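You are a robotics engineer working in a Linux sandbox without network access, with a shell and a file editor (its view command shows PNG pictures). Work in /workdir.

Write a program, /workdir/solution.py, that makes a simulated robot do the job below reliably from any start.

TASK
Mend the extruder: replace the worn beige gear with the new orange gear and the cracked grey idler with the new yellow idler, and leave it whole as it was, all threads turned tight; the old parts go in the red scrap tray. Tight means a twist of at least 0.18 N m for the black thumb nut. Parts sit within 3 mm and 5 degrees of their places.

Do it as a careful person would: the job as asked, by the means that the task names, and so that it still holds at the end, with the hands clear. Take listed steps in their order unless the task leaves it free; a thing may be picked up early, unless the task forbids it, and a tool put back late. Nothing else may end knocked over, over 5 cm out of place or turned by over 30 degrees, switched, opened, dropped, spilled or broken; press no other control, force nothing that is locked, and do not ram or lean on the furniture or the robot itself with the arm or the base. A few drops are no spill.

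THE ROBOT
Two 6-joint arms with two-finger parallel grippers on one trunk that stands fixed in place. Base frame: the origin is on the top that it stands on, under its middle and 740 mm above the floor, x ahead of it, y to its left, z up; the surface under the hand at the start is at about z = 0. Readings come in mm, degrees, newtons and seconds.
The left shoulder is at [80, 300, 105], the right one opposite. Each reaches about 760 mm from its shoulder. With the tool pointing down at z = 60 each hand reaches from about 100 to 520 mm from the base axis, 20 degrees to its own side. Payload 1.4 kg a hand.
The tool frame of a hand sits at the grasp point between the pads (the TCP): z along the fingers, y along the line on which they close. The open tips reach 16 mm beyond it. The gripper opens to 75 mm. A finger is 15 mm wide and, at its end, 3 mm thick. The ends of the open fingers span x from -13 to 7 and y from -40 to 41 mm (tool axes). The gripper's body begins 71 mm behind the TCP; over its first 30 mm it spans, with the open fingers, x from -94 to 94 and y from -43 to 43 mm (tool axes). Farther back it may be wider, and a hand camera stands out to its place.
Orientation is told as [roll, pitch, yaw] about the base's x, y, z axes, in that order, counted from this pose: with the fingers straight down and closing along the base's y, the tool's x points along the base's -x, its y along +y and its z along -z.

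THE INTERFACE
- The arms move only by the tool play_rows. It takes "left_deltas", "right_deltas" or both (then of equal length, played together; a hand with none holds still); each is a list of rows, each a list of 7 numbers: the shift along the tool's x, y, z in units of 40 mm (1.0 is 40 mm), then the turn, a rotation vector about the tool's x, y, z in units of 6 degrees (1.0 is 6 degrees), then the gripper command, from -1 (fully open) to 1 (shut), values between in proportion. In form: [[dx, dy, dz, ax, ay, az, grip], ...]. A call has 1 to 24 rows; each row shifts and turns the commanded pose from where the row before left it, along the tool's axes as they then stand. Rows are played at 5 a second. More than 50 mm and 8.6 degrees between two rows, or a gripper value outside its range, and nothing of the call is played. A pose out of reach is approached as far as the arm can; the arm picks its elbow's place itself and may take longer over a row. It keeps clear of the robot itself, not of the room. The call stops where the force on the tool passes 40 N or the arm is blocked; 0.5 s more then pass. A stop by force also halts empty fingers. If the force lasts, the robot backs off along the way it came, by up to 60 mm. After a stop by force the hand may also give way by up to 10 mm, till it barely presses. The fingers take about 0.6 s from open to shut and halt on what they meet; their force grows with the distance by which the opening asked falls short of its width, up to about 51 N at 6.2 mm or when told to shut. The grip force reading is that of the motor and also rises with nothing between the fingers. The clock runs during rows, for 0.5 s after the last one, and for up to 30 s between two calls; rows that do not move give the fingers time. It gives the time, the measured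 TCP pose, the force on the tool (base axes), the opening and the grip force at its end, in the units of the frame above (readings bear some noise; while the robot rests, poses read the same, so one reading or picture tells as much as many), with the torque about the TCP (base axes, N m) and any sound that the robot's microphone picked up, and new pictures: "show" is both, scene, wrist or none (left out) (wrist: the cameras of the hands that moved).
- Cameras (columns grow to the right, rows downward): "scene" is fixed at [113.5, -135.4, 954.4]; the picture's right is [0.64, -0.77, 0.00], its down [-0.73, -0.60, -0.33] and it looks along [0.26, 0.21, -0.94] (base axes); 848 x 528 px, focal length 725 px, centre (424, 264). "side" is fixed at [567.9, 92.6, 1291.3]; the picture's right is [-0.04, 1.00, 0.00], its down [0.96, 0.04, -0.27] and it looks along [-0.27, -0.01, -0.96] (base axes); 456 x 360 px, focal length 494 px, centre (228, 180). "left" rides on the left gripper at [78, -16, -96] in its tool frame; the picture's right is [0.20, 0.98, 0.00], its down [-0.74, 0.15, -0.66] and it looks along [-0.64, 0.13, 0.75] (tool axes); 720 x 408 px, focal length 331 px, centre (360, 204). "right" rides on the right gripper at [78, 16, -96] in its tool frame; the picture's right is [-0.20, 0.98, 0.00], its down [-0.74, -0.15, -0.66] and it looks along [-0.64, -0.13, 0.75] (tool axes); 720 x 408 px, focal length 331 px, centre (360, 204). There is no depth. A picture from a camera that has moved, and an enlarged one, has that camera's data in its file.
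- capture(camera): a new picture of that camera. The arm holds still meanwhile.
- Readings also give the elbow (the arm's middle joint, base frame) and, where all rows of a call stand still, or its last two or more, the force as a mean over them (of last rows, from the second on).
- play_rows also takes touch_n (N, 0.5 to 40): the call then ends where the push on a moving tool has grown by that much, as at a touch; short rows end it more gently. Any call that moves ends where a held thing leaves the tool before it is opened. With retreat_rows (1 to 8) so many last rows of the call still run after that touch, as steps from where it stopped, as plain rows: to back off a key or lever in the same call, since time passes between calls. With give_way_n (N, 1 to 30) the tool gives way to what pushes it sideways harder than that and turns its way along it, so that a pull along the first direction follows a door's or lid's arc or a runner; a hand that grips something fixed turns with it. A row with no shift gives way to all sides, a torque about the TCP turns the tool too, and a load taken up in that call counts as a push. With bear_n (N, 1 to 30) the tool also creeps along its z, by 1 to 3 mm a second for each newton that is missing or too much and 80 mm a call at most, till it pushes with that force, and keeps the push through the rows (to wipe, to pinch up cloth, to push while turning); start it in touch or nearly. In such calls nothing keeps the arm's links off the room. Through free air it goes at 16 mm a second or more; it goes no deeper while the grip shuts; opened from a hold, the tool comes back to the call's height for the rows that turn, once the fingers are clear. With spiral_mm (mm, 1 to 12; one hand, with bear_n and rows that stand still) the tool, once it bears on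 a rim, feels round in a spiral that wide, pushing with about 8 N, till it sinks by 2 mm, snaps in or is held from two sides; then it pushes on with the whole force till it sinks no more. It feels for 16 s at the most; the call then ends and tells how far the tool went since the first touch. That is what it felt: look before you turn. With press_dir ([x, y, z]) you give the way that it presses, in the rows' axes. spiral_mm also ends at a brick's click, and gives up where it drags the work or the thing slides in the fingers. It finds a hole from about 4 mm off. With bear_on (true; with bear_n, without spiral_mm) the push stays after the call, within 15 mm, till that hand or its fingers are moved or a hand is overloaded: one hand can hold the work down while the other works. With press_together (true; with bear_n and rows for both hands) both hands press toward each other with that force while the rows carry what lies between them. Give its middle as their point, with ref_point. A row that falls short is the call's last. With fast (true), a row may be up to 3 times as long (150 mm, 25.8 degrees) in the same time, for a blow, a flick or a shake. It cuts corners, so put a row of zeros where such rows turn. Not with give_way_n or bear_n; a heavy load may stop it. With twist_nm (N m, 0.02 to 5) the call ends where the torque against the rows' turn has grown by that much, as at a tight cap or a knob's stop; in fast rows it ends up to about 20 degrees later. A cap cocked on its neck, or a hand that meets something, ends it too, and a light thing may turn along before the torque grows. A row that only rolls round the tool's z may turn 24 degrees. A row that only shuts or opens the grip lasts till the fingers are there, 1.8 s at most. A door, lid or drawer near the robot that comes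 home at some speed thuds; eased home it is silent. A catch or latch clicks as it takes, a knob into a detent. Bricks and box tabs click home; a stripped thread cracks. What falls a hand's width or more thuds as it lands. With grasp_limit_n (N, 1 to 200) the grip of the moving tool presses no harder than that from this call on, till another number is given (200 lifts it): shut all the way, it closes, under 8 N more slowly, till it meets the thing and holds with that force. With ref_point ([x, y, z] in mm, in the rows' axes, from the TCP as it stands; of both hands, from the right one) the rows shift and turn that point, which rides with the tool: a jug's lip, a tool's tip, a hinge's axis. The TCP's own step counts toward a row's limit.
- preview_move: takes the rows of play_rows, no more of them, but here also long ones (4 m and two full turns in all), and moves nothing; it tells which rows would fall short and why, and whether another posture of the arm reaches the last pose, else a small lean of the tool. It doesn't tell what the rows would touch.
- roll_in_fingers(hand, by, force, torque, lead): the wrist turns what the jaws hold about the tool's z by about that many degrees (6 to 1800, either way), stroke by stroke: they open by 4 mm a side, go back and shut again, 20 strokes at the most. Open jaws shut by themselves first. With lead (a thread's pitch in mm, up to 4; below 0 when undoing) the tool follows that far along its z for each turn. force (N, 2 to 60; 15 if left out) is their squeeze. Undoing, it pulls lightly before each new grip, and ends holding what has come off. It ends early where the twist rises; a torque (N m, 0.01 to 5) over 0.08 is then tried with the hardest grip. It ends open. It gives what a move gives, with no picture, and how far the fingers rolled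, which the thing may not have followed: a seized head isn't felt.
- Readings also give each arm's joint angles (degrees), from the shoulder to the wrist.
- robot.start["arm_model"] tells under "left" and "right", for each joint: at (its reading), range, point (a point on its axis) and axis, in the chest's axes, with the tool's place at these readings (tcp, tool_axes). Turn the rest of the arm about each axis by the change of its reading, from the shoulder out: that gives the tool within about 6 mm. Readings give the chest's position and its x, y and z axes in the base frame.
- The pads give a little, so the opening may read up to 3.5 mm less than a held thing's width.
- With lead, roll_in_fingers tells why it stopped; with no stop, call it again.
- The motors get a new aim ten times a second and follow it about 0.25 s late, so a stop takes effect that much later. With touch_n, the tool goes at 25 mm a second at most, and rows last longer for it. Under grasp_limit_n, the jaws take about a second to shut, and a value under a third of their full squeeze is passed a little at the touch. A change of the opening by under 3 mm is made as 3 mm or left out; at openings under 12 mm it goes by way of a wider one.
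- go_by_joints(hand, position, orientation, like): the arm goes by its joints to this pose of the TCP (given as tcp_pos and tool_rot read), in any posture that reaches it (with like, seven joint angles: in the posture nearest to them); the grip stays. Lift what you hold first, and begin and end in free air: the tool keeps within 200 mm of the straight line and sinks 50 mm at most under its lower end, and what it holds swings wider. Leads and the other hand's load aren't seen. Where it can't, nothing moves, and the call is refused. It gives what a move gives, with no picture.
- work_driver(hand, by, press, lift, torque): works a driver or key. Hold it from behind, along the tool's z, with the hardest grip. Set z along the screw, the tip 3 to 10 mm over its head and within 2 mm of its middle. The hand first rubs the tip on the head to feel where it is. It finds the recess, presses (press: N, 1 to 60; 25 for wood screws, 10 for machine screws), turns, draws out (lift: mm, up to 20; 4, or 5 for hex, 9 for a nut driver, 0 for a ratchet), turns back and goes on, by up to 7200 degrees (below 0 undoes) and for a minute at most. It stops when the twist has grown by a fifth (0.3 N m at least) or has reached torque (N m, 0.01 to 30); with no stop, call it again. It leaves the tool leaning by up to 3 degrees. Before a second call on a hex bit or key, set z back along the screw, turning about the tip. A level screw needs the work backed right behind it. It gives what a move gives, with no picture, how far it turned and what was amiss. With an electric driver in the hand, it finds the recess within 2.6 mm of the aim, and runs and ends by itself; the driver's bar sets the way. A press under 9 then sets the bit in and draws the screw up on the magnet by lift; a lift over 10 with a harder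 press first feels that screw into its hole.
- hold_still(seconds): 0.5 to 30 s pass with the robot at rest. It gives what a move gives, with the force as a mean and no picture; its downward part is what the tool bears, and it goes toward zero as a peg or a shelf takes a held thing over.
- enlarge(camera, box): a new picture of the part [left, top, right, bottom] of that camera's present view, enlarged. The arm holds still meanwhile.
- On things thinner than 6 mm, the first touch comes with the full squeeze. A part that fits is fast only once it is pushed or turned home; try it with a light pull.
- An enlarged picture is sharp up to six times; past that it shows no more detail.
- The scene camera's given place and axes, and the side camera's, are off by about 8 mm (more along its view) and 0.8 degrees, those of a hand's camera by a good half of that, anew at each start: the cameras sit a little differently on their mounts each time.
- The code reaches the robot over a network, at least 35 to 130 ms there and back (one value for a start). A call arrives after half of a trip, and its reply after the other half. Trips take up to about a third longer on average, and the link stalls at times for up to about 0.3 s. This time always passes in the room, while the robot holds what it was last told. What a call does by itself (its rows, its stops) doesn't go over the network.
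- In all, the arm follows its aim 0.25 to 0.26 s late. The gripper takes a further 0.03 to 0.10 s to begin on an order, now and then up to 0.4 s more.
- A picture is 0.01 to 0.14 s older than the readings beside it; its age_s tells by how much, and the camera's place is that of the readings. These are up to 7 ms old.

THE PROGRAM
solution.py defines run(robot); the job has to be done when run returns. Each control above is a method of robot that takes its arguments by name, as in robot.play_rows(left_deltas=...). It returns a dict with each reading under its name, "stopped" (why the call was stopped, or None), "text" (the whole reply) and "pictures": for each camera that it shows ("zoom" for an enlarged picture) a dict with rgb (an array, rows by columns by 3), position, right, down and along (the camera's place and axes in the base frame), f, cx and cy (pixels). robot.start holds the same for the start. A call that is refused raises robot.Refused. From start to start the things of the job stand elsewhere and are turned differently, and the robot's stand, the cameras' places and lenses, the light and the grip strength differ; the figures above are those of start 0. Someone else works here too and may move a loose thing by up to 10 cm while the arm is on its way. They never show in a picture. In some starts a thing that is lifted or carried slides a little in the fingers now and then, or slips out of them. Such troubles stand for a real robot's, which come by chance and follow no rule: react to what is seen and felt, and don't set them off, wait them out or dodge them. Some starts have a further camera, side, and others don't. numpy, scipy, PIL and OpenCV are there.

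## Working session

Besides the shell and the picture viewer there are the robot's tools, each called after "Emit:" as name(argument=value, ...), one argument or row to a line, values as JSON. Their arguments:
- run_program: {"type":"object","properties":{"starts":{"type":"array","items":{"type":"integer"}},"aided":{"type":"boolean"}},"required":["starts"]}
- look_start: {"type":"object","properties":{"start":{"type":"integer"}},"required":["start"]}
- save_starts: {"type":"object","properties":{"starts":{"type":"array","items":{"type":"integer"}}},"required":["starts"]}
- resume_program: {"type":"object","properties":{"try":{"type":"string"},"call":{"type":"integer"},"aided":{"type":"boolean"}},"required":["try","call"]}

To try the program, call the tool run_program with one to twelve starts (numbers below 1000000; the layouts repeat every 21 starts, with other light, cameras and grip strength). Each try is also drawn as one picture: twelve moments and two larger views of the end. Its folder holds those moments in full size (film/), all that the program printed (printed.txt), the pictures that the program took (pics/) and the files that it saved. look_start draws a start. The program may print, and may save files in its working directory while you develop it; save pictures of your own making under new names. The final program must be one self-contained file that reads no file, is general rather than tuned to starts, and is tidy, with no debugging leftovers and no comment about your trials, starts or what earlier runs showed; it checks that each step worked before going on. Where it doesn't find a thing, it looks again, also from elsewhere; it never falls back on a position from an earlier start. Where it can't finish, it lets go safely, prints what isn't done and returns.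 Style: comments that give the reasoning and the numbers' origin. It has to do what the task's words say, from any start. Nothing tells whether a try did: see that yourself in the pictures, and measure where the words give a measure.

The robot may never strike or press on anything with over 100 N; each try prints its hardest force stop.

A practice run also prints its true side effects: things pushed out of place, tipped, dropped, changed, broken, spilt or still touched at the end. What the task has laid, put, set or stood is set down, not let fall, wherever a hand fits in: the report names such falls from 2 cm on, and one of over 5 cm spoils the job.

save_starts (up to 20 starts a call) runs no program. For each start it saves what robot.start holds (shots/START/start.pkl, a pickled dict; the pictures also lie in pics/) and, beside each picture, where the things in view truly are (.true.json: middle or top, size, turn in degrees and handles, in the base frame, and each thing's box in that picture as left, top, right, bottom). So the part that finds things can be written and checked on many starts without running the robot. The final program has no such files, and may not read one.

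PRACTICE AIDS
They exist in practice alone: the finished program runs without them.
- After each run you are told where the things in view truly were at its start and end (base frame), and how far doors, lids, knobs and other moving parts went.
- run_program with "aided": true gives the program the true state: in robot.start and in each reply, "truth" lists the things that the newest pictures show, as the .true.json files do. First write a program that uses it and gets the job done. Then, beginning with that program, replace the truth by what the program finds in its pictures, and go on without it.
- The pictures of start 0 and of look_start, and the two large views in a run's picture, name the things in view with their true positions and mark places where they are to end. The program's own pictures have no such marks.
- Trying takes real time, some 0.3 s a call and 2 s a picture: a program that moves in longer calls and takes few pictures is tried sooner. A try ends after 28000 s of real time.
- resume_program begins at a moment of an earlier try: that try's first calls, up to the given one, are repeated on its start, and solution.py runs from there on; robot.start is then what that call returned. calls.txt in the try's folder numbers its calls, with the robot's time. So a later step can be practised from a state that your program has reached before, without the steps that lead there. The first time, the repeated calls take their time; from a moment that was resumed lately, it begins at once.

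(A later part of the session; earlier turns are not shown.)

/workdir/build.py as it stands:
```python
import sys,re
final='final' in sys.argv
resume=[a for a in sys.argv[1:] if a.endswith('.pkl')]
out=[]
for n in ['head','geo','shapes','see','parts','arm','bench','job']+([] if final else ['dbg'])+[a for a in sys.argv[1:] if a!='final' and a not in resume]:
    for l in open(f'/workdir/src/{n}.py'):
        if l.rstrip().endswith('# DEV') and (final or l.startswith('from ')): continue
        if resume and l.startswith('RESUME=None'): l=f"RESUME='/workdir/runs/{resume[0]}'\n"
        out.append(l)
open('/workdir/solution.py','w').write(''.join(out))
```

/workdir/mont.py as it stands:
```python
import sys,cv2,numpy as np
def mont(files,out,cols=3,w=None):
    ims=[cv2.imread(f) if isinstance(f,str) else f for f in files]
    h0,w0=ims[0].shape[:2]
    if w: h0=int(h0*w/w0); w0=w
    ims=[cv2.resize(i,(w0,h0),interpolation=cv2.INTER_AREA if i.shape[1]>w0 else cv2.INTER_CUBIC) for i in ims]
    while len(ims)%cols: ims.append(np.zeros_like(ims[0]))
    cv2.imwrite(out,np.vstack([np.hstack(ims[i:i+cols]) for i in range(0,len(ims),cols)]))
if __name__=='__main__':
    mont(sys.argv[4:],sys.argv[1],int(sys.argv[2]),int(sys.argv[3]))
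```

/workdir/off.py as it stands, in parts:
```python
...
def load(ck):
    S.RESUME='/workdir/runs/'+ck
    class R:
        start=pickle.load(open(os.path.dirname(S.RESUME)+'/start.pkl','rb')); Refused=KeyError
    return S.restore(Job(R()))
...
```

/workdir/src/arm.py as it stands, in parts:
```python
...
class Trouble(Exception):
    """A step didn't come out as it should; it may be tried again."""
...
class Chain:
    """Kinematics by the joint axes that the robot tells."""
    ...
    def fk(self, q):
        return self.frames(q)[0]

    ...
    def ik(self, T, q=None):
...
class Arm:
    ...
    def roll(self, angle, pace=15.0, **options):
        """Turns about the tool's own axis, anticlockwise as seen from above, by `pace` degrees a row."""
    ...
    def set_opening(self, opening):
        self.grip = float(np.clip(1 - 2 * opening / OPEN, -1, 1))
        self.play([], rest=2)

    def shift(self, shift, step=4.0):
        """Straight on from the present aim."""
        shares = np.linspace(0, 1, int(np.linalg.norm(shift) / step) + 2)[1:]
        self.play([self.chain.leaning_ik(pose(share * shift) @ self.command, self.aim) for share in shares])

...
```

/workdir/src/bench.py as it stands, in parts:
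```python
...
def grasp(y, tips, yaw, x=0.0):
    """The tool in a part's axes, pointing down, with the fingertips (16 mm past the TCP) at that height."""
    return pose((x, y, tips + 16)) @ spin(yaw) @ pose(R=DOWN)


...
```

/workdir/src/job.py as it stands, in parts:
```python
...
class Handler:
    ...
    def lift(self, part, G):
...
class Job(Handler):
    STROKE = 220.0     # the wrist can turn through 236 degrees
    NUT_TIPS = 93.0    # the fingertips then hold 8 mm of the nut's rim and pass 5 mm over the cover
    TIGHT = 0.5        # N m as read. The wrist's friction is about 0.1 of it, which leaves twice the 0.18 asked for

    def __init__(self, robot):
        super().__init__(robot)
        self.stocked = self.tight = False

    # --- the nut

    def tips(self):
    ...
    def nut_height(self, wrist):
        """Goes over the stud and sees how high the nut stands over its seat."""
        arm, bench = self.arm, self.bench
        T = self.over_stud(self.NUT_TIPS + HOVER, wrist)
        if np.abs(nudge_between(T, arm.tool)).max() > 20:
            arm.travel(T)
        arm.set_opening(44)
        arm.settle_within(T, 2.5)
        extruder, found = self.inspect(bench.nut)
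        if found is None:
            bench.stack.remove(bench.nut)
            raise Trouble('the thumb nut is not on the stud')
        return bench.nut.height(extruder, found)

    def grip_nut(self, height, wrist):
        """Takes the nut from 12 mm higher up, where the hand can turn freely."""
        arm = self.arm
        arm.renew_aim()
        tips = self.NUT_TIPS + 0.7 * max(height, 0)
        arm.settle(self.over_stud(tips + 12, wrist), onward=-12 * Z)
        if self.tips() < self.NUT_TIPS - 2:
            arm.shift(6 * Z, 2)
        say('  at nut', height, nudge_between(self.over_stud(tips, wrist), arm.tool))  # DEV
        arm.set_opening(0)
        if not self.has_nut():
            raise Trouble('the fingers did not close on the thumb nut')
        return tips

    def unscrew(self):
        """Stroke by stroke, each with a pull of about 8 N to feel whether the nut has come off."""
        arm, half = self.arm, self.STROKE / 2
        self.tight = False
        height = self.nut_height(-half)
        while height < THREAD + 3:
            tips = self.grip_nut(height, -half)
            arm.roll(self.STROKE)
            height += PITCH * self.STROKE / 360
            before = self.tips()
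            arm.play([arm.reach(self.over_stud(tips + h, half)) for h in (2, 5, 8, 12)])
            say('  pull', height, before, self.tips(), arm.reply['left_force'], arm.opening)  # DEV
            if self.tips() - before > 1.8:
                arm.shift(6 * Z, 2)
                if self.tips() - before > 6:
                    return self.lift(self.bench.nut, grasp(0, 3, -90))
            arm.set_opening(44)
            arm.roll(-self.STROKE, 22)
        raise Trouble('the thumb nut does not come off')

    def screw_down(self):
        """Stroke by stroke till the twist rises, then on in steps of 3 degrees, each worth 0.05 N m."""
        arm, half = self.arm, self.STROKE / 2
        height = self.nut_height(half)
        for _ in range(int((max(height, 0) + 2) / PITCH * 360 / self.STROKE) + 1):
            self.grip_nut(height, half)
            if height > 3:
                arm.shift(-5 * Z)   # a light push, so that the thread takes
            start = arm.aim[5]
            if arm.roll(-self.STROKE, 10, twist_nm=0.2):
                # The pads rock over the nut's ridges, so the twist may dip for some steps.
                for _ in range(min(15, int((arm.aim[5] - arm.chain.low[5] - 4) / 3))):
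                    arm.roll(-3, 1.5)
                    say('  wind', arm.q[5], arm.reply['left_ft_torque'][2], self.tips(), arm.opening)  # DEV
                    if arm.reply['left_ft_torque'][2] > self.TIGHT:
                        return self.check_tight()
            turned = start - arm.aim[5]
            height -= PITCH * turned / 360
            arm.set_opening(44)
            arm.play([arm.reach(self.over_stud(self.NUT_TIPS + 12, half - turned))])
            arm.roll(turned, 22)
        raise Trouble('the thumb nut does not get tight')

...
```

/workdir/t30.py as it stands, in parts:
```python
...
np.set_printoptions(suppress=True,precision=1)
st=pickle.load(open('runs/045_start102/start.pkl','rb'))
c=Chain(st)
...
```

```bash
cd /workdir; for r in runs/044_start1072 runs/044_start2073 runs/044_start3074; do grep -E '^  (pull|at nut|play|seated thumb)' $r/log.txt | awk '/at nut/{n++} {a[NR]=$0; if(/pull/) last=NR} END{for(i=last-12;i<=last+3;i++) print a[i]}' | cut -c1-170; echo; done; python3 mont.py v/m1.png 3 600 runs/054_start72/pics/{155,157,159}_left.png runs/053_start72/pics/{053,164,178}_zoom.png
```

```text
  at nut 5.08 [-0.69 -0.12 -0.38 -0.09  0.14  0.44]
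  play 2 [-0.31 -0.49 -0.59  0.27 -0.62 -0.6 ] [1.1, 1.3, 2.8] -0.04 23.70 None 
  play 16 [-0.13  0.43 -0.89 -0.46 -0.51 -2.09] [2.8, -2.0, 3.9] -0.06 23.10 None 
  play 5 [ 0.25  0.31  2.46 -2.46  0.37 -0.68] [-6.0, 3.0, -12.0] -0.12 23.10 None 
  pull 5.69 95.57 96.08 [-6.0, 3.0, -12.0] 23.10
  play 2 [ 0.32  0.33  1.03 -0.65  0.37 -0.41] [0.1, -0.2, -1.1] -0.05 44.10 None 
  play 11 [-0.25  0.86 -0.57  0.22  0.35  1.55] [3.1, -4.0, 1.9] 0.07 44.10 None 
  play 15 [-0.44 -0.49 -1.02  0.79 -0.61 -0.53] [0.3, 1.2, 3.1] -0.03 44.10 None 
  at nut 5.69 [-0.19 -0.17 -1.03  0.11  0.13  0.24]
  play 2 [-0.45 -0.56 -0.95  0.6  -0.64 -0.54] [0.4, 0.3, 3.1] -0.08 23.70 None 
  play 16 [ 0.02  0.57 -1.42  0.06 -0.42 -1.64] [3.8, -1.7, 4.7] -0.03 23.40 None 
  play 5 [ 0.29 -0.05  1.17 -1.03  0.31 -0.45] [-2.3, 0.8, -2.8] -0.03 23.40 None 
  pull 6.30 97.56 103.79 [-2.3, 0.8, -2.8] 23.40
  play 5 [ 0.3   0.03  1.1  -0.54  0.3  -0.42] [-3.8, 1.8, -3.2] -0.06 23.40 None 
  play 9 [ 0.22 -0.15  1.4  -0.66  0.3  -0.51] [-4.2, 1.2, -4.5] -0.04 23.40 None 
  play 25 [-0.28 -0.89  1.25  0.06 -0.15  0.84] [-2.1, 4.5, -3.3] 0.02 23.40 None 

  at nut 4.60 [ 0.09 -1.35  0.09  0.04 -0.05  0.1 ]
  play 2 [-0.46 -0.63 -0.65  0.53 -0.75 -0.69] [-0.1, 0.4, 4.1] -0.04 23.00 None 
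  play 16 [-0.13 -0.55 -1.71 -0.2  -0.23 -1.6 ] [1.5, 1.0, 7.8] -0.06 23.00 None 
  play 5 [ 0.34  0.4   2.   -2.01  0.54 -0.7 ] [-4.2, -2.4, -9.7] -0.06 23.00 None 
  pull 5.21 96.48 97.66 [-4.2, -2.4, -9.7] 23.00
  play 2 [ 0.31  0.42  0.41 -0.35  0.52 -0.53] [-1.1, -1.3, -2.8] -0.05 44.20 None 
  play 11 [-0.25  0.68 -0.95 -0.06 -0.3   1.72] [4.6, 0.3, 2.6] 0.00 44.20 None 
  play 15 [-0.39 -0.47 -0.8   0.39 -0.56 -0.53] [0.2, 1.2, 2.8] -0.04 44.20 None 
  at nut 5.21 [ 0.64  0.58 -0.01 -0.15  0.16  0.09]
  play 2 [-0.38 -0.4  -0.79  0.6  -0.52 -0.43] [0.0, 0.2, 3.4] 0.00 23.20 None 
  play 16 [-0.05 -0.33 -1.93 -0.09 -0.24 -1.63] [3.0, 1.7, 9.0] -0.05 23.00 None 
  play 5 [ 0.23 -0.42  0.98 -0.24  0.34 -0.11] [-3.4, -3.2, -3.3] -0.02 23.00 None 
  pull 5.82 97.19 105.41 [-3.4, -3.2, -3.3] 23.00
  play 5 [ 0.29 -0.32  0.8  -0.25  0.36 -0.05] [-3.8, -2.2, -3.8] -0.04 23.00 None 
  play 9 [ 0.27 -0.27  0.97 -0.48  0.37  0.03] [-4.0, -3.1, -4.4] -0.05 23.00 None 
  play 31 [-17.15  -4.08   4.54   0.56  -0.54  21.89] [-3.5, 5.7, -3.7] 0.05 23.00 None 

  at nut 4.98 [-0.55 -0.22  1.58  0.04 -0.09  0.1 ]
  play 2 [-0.26 -0.62 -0.37  0.05 -0.57 -0.43] [0.1, 0.8, 1.5] 0.02 23.20 None 
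  play 16 [-0.12 -0.2  -1.13  0.88 -0.1  -2.17] [1.9, -1.6, 5.3] -0.09 23.20 None 
  play 5 [ 0.26  0.94  1.85 -1.82  0.25 -0.67] [-4.5, 1.4, -10.2] -0.10 23.20 None 
  pull 5.59 95.30 96.01 [-4.5, 1.4, -10.2] 23.20
  play 2 [ 0.27  0.94  0.71 -0.58  0.34 -0.56] [-0.6, -1.1, -2.6] -0.07 44.10 None 
  play 11 [-0.24  0.65 -0.54  0.5   0.02  1.57] [2.3, -2.9, 1.6] 0.03 44.10 None 
  play 15 [-0.26 -0.64 -0.8   0.58 -0.45 -0.64] [0.8, 1.5, 2.8] -0.07 44.10 None 
  at nut 5.59 [ 0.17  0.09 -0.5   0.03  0.11  0.11]
  play 2 [-0.21 -0.65 -0.78  0.44 -0.37 -0.39] [0.7, 1.1, 2.2] -0.03 23.20 None 
  play 16 [-0.16 -0.19 -1.62  1.36 -0.21 -2.21] [2.1, -1.1, 7.1] -0.07 23.20 None 
  play 5 [ 0.26  0.85  0.93 -0.84  0.15 -0.46] [-1.2, 0.8, -3.7] -0.08 23.20 None 
  pull 6.20 97.89 100.90 [-1.2, 0.8, -3.7] 23.20
  play 5 [ 0.25  0.89  1.06 -0.49  0.18 -0.38] [-0.4, 0.1, -3.3] -0.05 23.20 None 
  play 9 [ 0.1   0.72  1.13 -0.61  0.11 -0.53] [-0.8, -0.6, -4.0] -0.01 23.20 None 
  play 2 [ 0.19  0.5   0.94 -0.7   0.18 -0.43] [-0.2, 0.6, -2.4] -0.03 23.20 None 
```

View /workdir/v/m1.png

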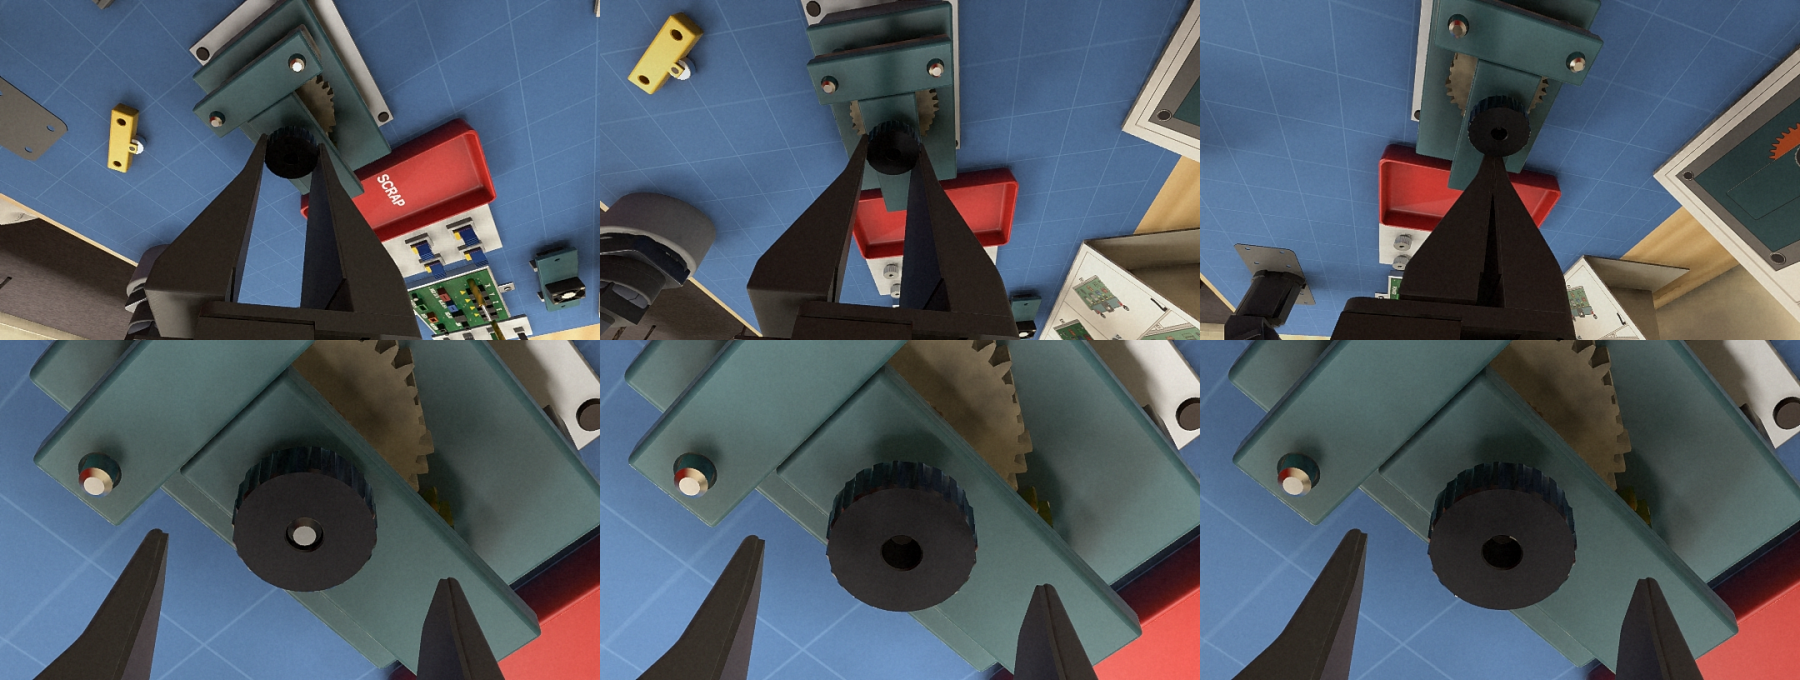

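```bash
cd /workdir && cat > solution.py <<'E'
def show(r,tag):
    t=[(x.get('centre'),x.get('yaw'),x.get('tilt')) for x in r.get('truth') or [] if 'black thumb' in x['name']]
    snd=[l for l in r['text'].split('\n') if 'sound' in l or 'click' in l]
    print(tag,r['left_tcp_pos'],r['left_joint angles'][-1],r['left_force'],r['left_ft_torque'][2],r['left_gripper_width'],r.get('stopped'),t,snd)
def run(robot):
    show(robot.start,'start')
    for k in range(5):
        r=robot.play_rows(left_deltas=[[0,0,-0.075,0,0,0,1]],show='wrist')
        show(r,'up')
E
```

```text
(no output)
```

Emit:
resume_program(
  try="053_start72",
  call=111,
  aided=true,
)

```text
start 72: the program ran to its end; ended at 217 s after 5 calls; force stops 0; side effects: ext nut is still touched; picture: runs/055_start72/film.png
truly, at the start (base frame, mm): orange gear middle [323.0, 378.0, 12.0], turned 75.0 degrees; yellow idler middle [128.0, 164.0, 6.0], turned -61.0 degrees; extruder cover middle [280.0, 120.0, 84.0], turned -90.0 degrees; black thumb nut middle [280.0, 130.0, 94.0], turned -90.0 degrees; worn beige gear middle [280.0, 130.0, 67.0], turned -90.0 degrees; cracked grey idler middle [280.0, 155.0, 73.0], turned -90.0 degrees; red scrap tray top [295.0, -28.0, 4.0], turned -90.0 degrees; fan bridge middle [425.0, -330.0, 23.0], turned -90.0 degrees; bridge rest middle [425.0, -330.0, 6.0], turned -90.0 degrees; spares board middle [295.0, 280.0, 11.0], turned -90.0 degrees; stepper driver middle [340.0, -178.0, 18.0], turned -90.0 degrees; controller leaflet middle [579.0, -330.0, 133.0], turned -90.0 degrees; stepper driver middle [290.0, -178.0, 18.0], turned -90.0 degrees; extruder leaflet middle [592.0, 246.0, 133.0], turned -97.0 degrees; stepper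 driver middle [340.0, -126.0, 18.0], turned -90.0 degrees; driver holder middle [290.0, -152.0, 6.0], turned -90.0 degrees
truly, at the end (base frame, mm): orange gear middle [323.0, 378.0, 12.0], turned 75.0 degrees; yellow idler middle [128.0, 164.0, 6.0], turned -61.0 degrees; extruder cover middle [280.0, 120.0, 84.0], turned -90.0 degrees; black thumb nut middle [280.0, 130.0, 100.0], turned -101.0 degrees; worn beige gear middle [280.0, 130.0, 67.0], turned -90.0 degrees; cracked grey idler middle [280.0, 155.0, 73.0], turned -90.0 degrees; red scrap tray top [295.0, -28.0, 4.0], turned -90.0 degrees; motor pinion middle [280.0, 95.0, 60.0], turned to 0.0 degrees (shut 0.0, open 360.0); fan bridge middle [425.0, -330.0, 23.0], turned -90.0 degrees; bridge rest middle [425.0, -330.0, 6.0], turned -90.0 degrees; stepper driver middle [340.0, -178.0, 18.0], turned -90.0 degrees; controller leaflet middle [579.0, -330.0, 133.0], turned -90.0 degrees; spares board middle [295.0, 280.0, 11.0], turned -90.0 degrees; stepper driver middle [290.0, -178.0, 18.0], turned -90.0 degrees; red scrap tray middle [295.0, -28.0, 12.0], turned -90.0 degrees; stepper driver middle [340.0, -126.0, 18.0], turned -90.0 degrees
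truly, parts that move: motor pinion turns from 0 (shut) to 360 (open) degrees: 0 at the start, 0 to 0 on the way, 0 at the end
start [274.3, 136.8, 112.5] 95.3 [0.5, -1.7, -4.6] -0.1 24.8 None [([280.0, 130.0, 100.0], -102.0, 0)] []
up [273.9, 137.0, 112.6] 95.3 [-2.5, -0.5, -8.0] -0.1 24.8 None [([280.0, 130.0, 100.0], -102.0, 0)] []
up [273.6, 137.0, 112.7] 95.3 [-5.3, 1.5, -12.3] -0.13 24.8 None [([280.0, 130.0, 100.0], -102.0, 0)] []
up [273.7, 137.1, 112.9] 95.3 [-7.7, 1.5, -15.9] -0.01 24.8 None [([280.0, 130.0, 100.0], -102.0, 0)] []
up [273.6, 137.0, 113.5] 95.3 [-7.2, 2.0, -16.6] -0.07 24.8 None [([280.0, 130.0, 100.0], -101.0, 0)] []
up [273.7, 137.1, 113.7] 95.3 [-8.5, 2.3, -18.8] -0.06 24.8 None [([280.0, 130.0, 100.0], -101.0, 0)] []
```

Emit:
resume_program(
  try="053_start72",
  call=118,
  aided=true,
)

```text
start 72: the program ran to its end; ended at 233 s after 5 calls; force stops 0; side effects: ext nut is still touched; picture: runs/056_start72/film.png
truly, at the start (base frame, mm): orange gear middle [323.0, 378.0, 12.0], turned 75.0 degrees; yellow idler middle [128.0, 164.0, 6.0], turned -61.0 degrees; extruder cover middle [280.0, 120.0, 84.0], turned -90.0 degrees; black thumb nut middle [280.0, 130.0, 94.0], turned -90.0 degrees; worn beige gear middle [280.0, 130.0, 67.0], turned -90.0 degrees; cracked grey idler middle [280.0, 155.0, 73.0], turned -90.0 degrees; red scrap tray top [295.0, -28.0, 4.0], turned -90.0 degrees; fan bridge middle [425.0, -330.0, 23.0], turned -90.0 degrees; bridge rest middle [425.0, -330.0, 6.0], turned -90.0 degrees; spares board middle [295.0, 280.0, 11.0], turned -90.0 degrees; stepper driver middle [340.0, -178.0, 18.0], turned -90.0 degrees; controller leaflet middle [579.0, -330.0, 133.0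], turned -90.0 degrees; stepper driver middle [290.0, -178.0, 18.0], turned -90.0 degrees; extruder leaflet middle [592.0, 246.0, 133.0], turned -97.0 degrees; stepper driver middle [340.0, -126.0, 18.0], turned -90.0 degrees; driver holder middle [290.0, -152.0, 6.0], turned -90.0 degrees
truly, at the end (base frame, mm): orange gear middle [323.0, 378.0, 12.0], turned 75.0 degrees; yellow idler middle [128.0, 164.0, 6.0], turned -61.0 degrees; extruder cover middle [280.0, 120.0, 84.0], turned -90.0 degrees; black thumb nut middle [280.0, 129.0, 118.0], turned 97.0 degrees; worn beige gear middle [280.0, 130.0, 67.0], turned -90.0 degrees; cracked grey idler middle [280.0, 155.0, 73.0], turned -90.0 degrees; red scrap tray top [295.0, -28.0, 4.0], turned -90.0 degrees; motor pinion middle [280.0, 95.0, 60.0], turned to 0.0 degrees (shut 0.0, open 360.0); fan bridge middle [425.0, -330.0, 23.0], turned -90.0 degrees; bridge rest middle [425.0, -330.0, 6.0], turned -90.0 degrees; stepper driver middle [340.0, -178.0, 18.0], turned -90.0 degrees; controller leaflet middle [579.0, -330.0, 133.0], turned -90.0 degrees; stepper driver middle [290.0, -178.0, 18.0], turned -90.0 degrees; spares board middle [295.0, 280.0, 11.0], turned -90.0 degrees; red scrap tray middle [295.0, -28.0, 12.0], turned -90.0 degrees; stepper driver middle [340.0, -126.0, 18.0], turned -90.0 degrees
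truly, parts that move: motor pinion turns from 0 (shut) to 360 (open) degrees: 0 at the start, 0 to 0 on the way, 0 at the end
start [274.1, 136.5, 114.2] 95.4 [-0.3, -1.0, -4.3] -0.06 23.1 None [([280.0, 130.0, 101.0], 97.0, 3)] []
up [274.0, 136.2, 117.5] 95.4 [-0.7, 0.3, -4.4] -0.06 23.1 None [([279.0, 130.0, 105.0], 97.0, 2)] []
up [274.2, 136.3, 121.6] 95.4 [-2.4, -0.2, -3.5] -0.02 23.1 None [([279.0, 130.0, 109.0], 97.0, 2)] []
up [274.0, 136.1, 124.0] 95.4 [-2.0, 0.4, -3.6] -0.05 23.1 None [([279.0, 130.0, 111.0], 97.0, 2)] []
up [275.1, 135.5, 127.8] 95.4 [-2.2, -0.6, -3.8] -0.05 23.1 None [([280.0, 129.0, 115.0], 97.0, 2)] []
up [274.7, 135.9, 130.6] 95.4 [-1.8, 0.0, -3.6] -0.04 23.1 None [([280.0, 129.0, 118.0], 97.0, 2)] []
```

Emit:
resume_program(
  try="053_start72",
  call=123,
  aided=true,
)

```text
start 72: the program ran to its end; ended at 243 s after 5 calls; force stops 0; side effects: ext nut is still touched; picture: runs/057_start72/film.png
truly, at the start (base frame, mm): orange gear middle [323.0, 378.0, 12.0], turned 75.0 degrees; yellow idler middle [128.0, 164.0, 6.0], turned -61.0 degrees; extruder cover middle [280.0, 120.0, 84.0], turned -90.0 degrees; black thumb nut middle [280.0, 130.0, 94.0], turned -90.0 degrees; worn beige gear middle [280.0, 130.0, 67.0], turned -90.0 degrees; cracked grey idler middle [280.0, 155.0, 73.0], turned -90.0 degrees; red scrap tray top [295.0, -28.0, 4.0], turned -90.0 degrees; fan bridge middle [425.0, -330.0, 23.0], turned -90.0 degrees; bridge rest middle [425.0, -330.0, 6.0], turned -90.0 degrees; spares board middle [295.0, 280.0, 11.0], turned -90.0 degrees; stepper driver middle [340.0, -178.0, 18.0], turned -90.0 degrees; controller leaflet middle [579.0, -330.0, 133.0], turned -90.0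 degrees; stepper driver middle [290.0, -178.0, 18.0], turned -90.0 degrees; extruder leaflet middle [592.0, 246.0, 133.0], turned -97.0 degrees; stepper driver middle [340.0, -126.0, 18.0], turned -90.0 degrees; driver holder middle [290.0, -152.0, 6.0], turned -90.0 degrees
truly, at the end (base frame, mm): orange gear middle [323.0, 378.0, 12.0], turned 75.0 degrees; yellow idler middle [128.0, 164.0, 6.0], turned -61.0 degrees; extruder cover middle [280.0, 120.0, 84.0], turned -90.0 degrees; black thumb nut middle [280.0, 130.0, 105.0], turned 39.0 degrees; worn beige gear middle [280.0, 130.0, 67.0], turned -90.0 degrees; cracked grey idler middle [280.0, 155.0, 73.0], turned -90.0 degrees; red scrap tray top [295.0, -28.0, 4.0], turned -90.0 degrees; motor pinion middle [280.0, 95.0, 60.0], turned to 0.0 degrees (shut 0.0, open 360.0); fan bridge middle [425.0, -330.0, 23.0], turned -90.0 degrees; bridge rest middle [425.0, -330.0, 6.0], turned -90.0 degrees; stepper driver middle [340.0, -178.0, 18.0], turned -90.0 degrees; controller leaflet middle [579.0, -330.0, 133.0], turned -90.0 degrees; stepper driver middle [290.0, -178.0, 18.0], turned -90.0 degrees; spares board middle [295.0, 280.0, 11.0], turned -90.0 degrees; red scrap tray middle [295.0, -28.0, 12.0], turned -90.0 degrees; stepper driver middle [340.0, -126.0, 18.0], turned -90.0 degrees
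truly, parts that move: motor pinion turns from 0 (shut) to 360 (open) degrees: 0 at the start, 0 to 0 on the way, 0 at the end
start [280.6, 136.3, 108.3] -106.9 [1.1, 0.5, 2.1] -0.06 24.8 None [([280.0, 130.0, 100.0], 39.0, 0)] []
up [280.6, 136.4, 108.3] -106.9 [-0.7, 2.3, -0.1] -0.04 24.8 None [([280.0, 130.0, 100.0], 39.0, 0)] []
up [280.4, 136.6, 108.5] -106.9 [-3.2, 4.4, -1.8] 0.01 24.8 None [([280.0, 130.0, 100.0], 39.0, 0)] []
up [280.4, 137.0, 108.3] -106.9 [-5.1, 4.8, -4.4] 0.01 24.8 None [([280.0, 130.0, 100.0], 39.0, 0)] []
up [280.2, 137.1, 108.6] -106.9 [-4.8, 4.5, -5.9] -0.02 24.8 None [([280.0, 130.0, 100.0], 39.0, 0)] []
up [280.4, 136.7, 113.3] -106.9 [-3.8, 3.8, -3.2] 0.04 24.8 None [([280.0, 130.0, 105.0], 39.0, 0)] []
```

```bash
cd /workdir && python3 - <<'E'
import glob,re,numpy as np
for f in sorted(glob.glob('runs/04[24]_*/log.txt')):
    rows=[]
    for l in open(f):
        if l.startswith('  pull'):
            n=[float(x) for x in re.findall(r'-?\d+\.?\d*',l)]
            rows.append(n)
    print(f[5:-8].ljust(18),' '.join(f'{r[2]-r[1]:.1f}/{-r[5]:.0f}' for r in rows))
E
```

```text
042_start43        0.5/11 0.6/10 0.4/9 0.2/10 0.6/10 0.4/10 0.5/11 0.7/10 0.7/10 5.8/3
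042_start45        0.8/8 0.8/6 0.7/9 0.5/7 0.5/9 0.7/8 1.0/7 0.5/9 0.3/10 4.8/4
042_start48        0.4/10 0.5/10 0.7/8 0.5/8 0.5/9 0.3/8 0.6/8 0.5/8 0.0/7 5.5/5
042_start50        0.6/6 0.7/6 0.9/7 0.6/6 0.7/6 0.7/5 0.5/8 0.6/6 0.5/8 4.4/3
042_start52        0.2/12 0.3/11 0.5/10 0.4/10 0.2/10 0.0/10 0.1/11 0.1/9 0.6/10 5.6/4
042_start53        0.4/9 0.5/10 0.5/11 0.7/10 0.4/9 0.6/10 0.4/11 0.7/10 0.4/10 9.8/3
042_start54        0.9/10 0.9/10 0.8/10 1.0/9 0.7/10 0.8/9 0.7/12 0.8/11 0.7/10 9.7/3
042_start55        0.2/4 0.4/7 -0.1/5 0.1/5 0.0/4 0.1/6 0.5/5 0.5/4 0.4/7 3.1/4
042_start56        1.0/4 0.7/6 0.7/6 0.7/6 0.9/7 0.7/8 0.7/6 0.9/5 0.9/6 1.9/3
042_start57        1.0/11 1.0/11 0.9/9 1.1/12 1.0/11 1.0/11 0.9/10 1.1/10 1.1/10 6.9/3
042_start58        0.4/7 0.9/8 0.8/8 0.4/7 0.7/6 0.6/6 0.5/7 0.7/6 0.7/9 3.3/3
042_start59        0.7/11 0.5/11 0.8/11 0.6/11 0.7/11 0.6/10 0.6/10 0.7/11 0.6/12 7.2/3
044_start1072      0.5/10 0.5/10 0.6/12 0.8/10 0.4/10 0.4/12 0.6/10 0.5/11 0.5/12 6.2/3
044_start140081    0.5/9 0.4/10 1.0/9 0.6/10 0.2/9 0.6/9 0.7/10 0.5/10 0.6/8 8.7/3
044_start17078     0.6/8 0.8/8 0.4/10 0.6/10 0.2/8 0.5/9 0.8/8 0.4/9 0.8/9 4.3/3
044_start2073      0.8/8 1.1/12 0.9/10 0.7/12 0.6/11 0.8/10 1.1/11 0.7/11 1.2/10 8.2/3
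044_start28079     0.5/9 0.8/9 0.7/11 0.8/11 0.7/8 0.5/10 0.5/10 0.5/10 0.6/12 5.0/5
044_start3074      0.6/6 0.6/8 0.9/8 0.7/7 0.7/7 0.8/8 0.6/8 1.1/8 0.7/10 3.0/4
044_start39080     0.6/9 0.6/9 0.3/11 0.5/10 0.2/10 0.3/10 0.5/9 0.5/11 0.5/8 4.6/4
044_start4075      0.4/10 0.4/11 0.4/10 0.6/11 0.7/9 0.4/12 0.3/9 0.5/10 0.4/10 5.5/4
044_start5076      0.7/10 0.9/10 1.0/11 0.7/10 1.0/10 1.1/9 1.0/11 0.8/11 0.8/11 6.8/5
044_start551082    0.8/8 0.7/8 0.8/9 0.8/9 0.6/10 0.6/10 0.5/8 0.5/9 0.7/7 5.6/4
044_start6077      0.7/7 0.7/10 0.9/6 0.8/7 0.9/8 0.6/8 0.4/8 0.8/7 0.8/7 4.9/4
044_start962083    0.6/10 0.1/10 0.2/11 0.3/11 0.2/12 0.4/10 0.2/10 0.4/11 0.4/10 6.1/3
```

```bash
cd /workdir; grep -n "say('  play'" src/arm.py; python3 build.py final; python3 - <<'E'
import glob,re,numpy as np,pickle
from solution import *
for f in sorted(glob.glob('runs/04[24]_*/log.txt')):
    c=Chain(pickle.load(open(f.replace('log.txt','start.pkl'),'rb')))
    L=open(f).read().split('\n'); rows=[]
    ck=sorted(glob.glob(f.replace('log.txt','ck*.pkl')),key=lambda s:int(re.findall(r'ck(\d+)',s)[0]))[0]
    E=pickle.load(open(ck,'rb'))['bench']['extruder']
    q=c.ik(E@grasp(0,96,0))
    def lag(l):
        d=np.array([float(x) for x in re.findall(r'-?\d+\.?\d*',l)][1:7])
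        return (c.fk(q-d)-c.fk(q))[2,3]
    for i,l in enumerate(L):
        if l.startswith('  pull'):
            n=[float(x) for x in re.findall(r'-?\d+\.?\d*',l)]
            tips=93+0.7*max(n[0]-0.61,0)
            rows.append((n[1]-tips,-n[5],lag(L[i-1]),n[2]-n[1],i))
    r=np.array(rows); i=int(r[-1,4])
    print(f[5:-8].ljust(18),'before-tips %.1f force %.1f lag %.1f'%tuple(r[:-1,:3].mean(0)),' free: before-tips %.1f lag %.1f %.1f %.1f rose %.1f'%(r[-1,0],r[-1,2],lag(L[i+1]),lag(L[i+2]),r[-1,3]))
E
```

```text
188:            say('  play', len(rows), self.q - self.aim, reply['left_force'], reply['left_ft_torque'][2], self.opening, reply['stopped'], extra(reply))  # DEV
042_start43        before-tips 1.6 force 10.0 lag 9.9  free: before-tips 1.4 lag 4.7 6.0 4.5 rose 5.8
042_start45        before-tips 0.8 force 8.0 lag 9.9  free: before-tips 0.7 lag 6.3 6.8 5.5 rose 4.8
042_start48        before-tips 0.9 force 8.4 lag 10.0  free: before-tips 0.3 lag 5.8 6.5 5.8 rose 5.5
042_start50        before-tips 0.5 force 6.5 lag 10.7  free: before-tips 1.2 lag 6.3 6.3 6.7 rose 4.4
042_start52        before-tips 1.1 force 10.3 lag 10.7  free: before-tips 1.2 lag 5.1 4.5 3.7 rose 5.6
042_start53        before-tips 0.7 force 9.9 lag 10.8  free: before-tips 0.2 lag 1.7 3.0 3.3 rose 9.8
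042_start54        before-tips 0.3 force 10.1 lag 10.9  free: before-tips -1.5 lag 3.4 3.1 2.6 rose 9.7
042_start55        before-tips 1.0 force 5.1 lag 10.6  free: before-tips 1.3 lag 7.5 8.7 7.8 rose 3.1
042_start56        before-tips 1.2 force 6.0 lag 9.9  free: before-tips 1.5 lag 8.5 8.5 7.7 rose 1.9
042_start57        before-tips 0.3 force 10.6 lag 10.2  free: before-tips 1.7 lag 2.3 3.6 2.7 rose 6.9
042_start58        before-tips 0.0 force 7.0 lag 11.4  free: before-tips -0.7 lag 9.3 9.8 9.7 rose 3.3
042_start59        before-tips 0.6 force 10.7 lag 10.4  free: before-tips 0.2 lag 3.9 4.5 3.1 rose 7.2
044_start1072      before-tips -0.1 force 10.6 lag 11.5  free: before-tips 0.6 lag 5.0 4.8 5.1 rose 6.2
044_start140081    before-tips 1.2 force 9.3 lag 10.2  free: before-tips 0.6 lag 2.3 3.0 1.8 rose 8.7
044_start17078     before-tips 0.8 force 8.9 lag 10.5  free: before-tips 0.9 lag 6.5 7.6 7.6 rose 4.3
044_start2073      before-tips 0.2 force 10.6 lag 10.5  free: before-tips 0.5 lag 2.2 1.9 2.9 rose 8.2
044_start28079     before-tips -0.2 force 9.9 lag 11.6  free: before-tips -0.2 lag 7.2 7.6 5.9 rose 5.0
044_start3074      before-tips 0.1 force 7.8 lag 11.2  free: before-tips 1.0 lag 7.9 8.4 8.0 rose 3.0
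044_start39080     before-tips 0.9 force 9.5 lag 10.6  free: before-tips 0.4 lag 6.8 6.8 6.3 rose 4.6
044_start4075      before-tips 1.1 force 10.2 lag 10.5  free: before-tips 0.8 lag 5.5 4.2 4.3 rose 5.5
044_start5076      before-tips 0.7 force 10.3 lag 10.0  free: before-tips 0.4 lag 4.1 2.5 2.7 rose 6.8
044_start551082    before-tips 0.3 force 8.7 lag 10.9  free: before-tips -1.3 lag 7.5 8.0 7.1 rose 5.6
044_start6077      before-tips 0.2 force 7.5 lag 10.9  free: before-tips -0.3 lag 7.2 8.6 8.2 rose 4.9
044_start962083    before-tips -0.1 force 10.6 lag 11.6  free: before-tips 0.0 lag 5.5 5.0 3.9 rose 6.1
```

```bash
cd /workdir && python3 - <<'E'
import re
s=open('src/job.py').read()
a=s.index('    def unscrew(self):'); b=s.index('    def screw_down(self):')
s=s[:a]+'''    def pull_off_nut(self):
        """Pulls till the nut follows or 10 N are read; the joints' friction takes up to 5 N and 12 mm of the pull."""
        arm, before = self.arm, self.tips()
        for step in (18, 4, 4, 4):
            arm.shift(step * Z)
            say('  pull', step, before, self.tips(), arm.reply['left_force'], arm.opening)  # DEV
            if self.tips() - before > 5:
                self.lift(self.bench.nut, grasp(0, 3, -90))
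                return True
            if arm.reply['left_force'][2] < -10:
                break
        arm.set_opening(44)
        return False

    def unscrew(self):
        """Stroke by stroke, each with a pull to feel whether the nut has come off."""
        arm, half = self.arm, self.STROKE / 2
        self.tight = False
        height = self.nut_height(-half)
        if height > THREAD - 1.5:   # a nut that sits in the thread's very beginning lifts off, but doesn't turn back
            self.grip_nut(height, -half)
            if self.pull_off_nut():
                return
        while height < THREAD + 3:
            self.grip_nut(height, -half)
            arm.roll(self.STROKE)
            if self.pull_off_nut():
                return
            height += PITCH * self.STROKE / 360
            arm.roll(-self.STROKE, 22)
        raise Trouble('the thumb nut does not come off')

'''+s[b:]
s=s.replace("""            raise Trouble('the fingers did not close on the thumb nut')
        return tips
""","""            raise Trouble('the fingers did not close on the thumb nut')
""")
s=s.replace('arm.set_opening(44)','arm.set_opening(self.OFF_NUT)')
s=s.replace("""    TIGHT = 0.5 ""","""    OFF_NUT = 44.0     # an opening that clears the nut by 9 mm a side and stays inside the idler's pins
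    TIGHT = 0.5 """)
open('src/job.py','w').write(s)
E
grep -n 'OFF_NUT' src/job.py; python3 build.py final; awk 'length>120' solution.py; python3 build.py
```

```text
509:    OFF_NUT = 44.0     # an opening that clears the nut by 9 mm a side and stays inside the idler's pins
531:        arm.set_opening(self.OFF_NUT)
563:        arm.set_opening(self.OFF_NUT)
602:            arm.set_opening(self.OFF_NUT)
612:        arm.set_opening(self.OFF_NUT)
```

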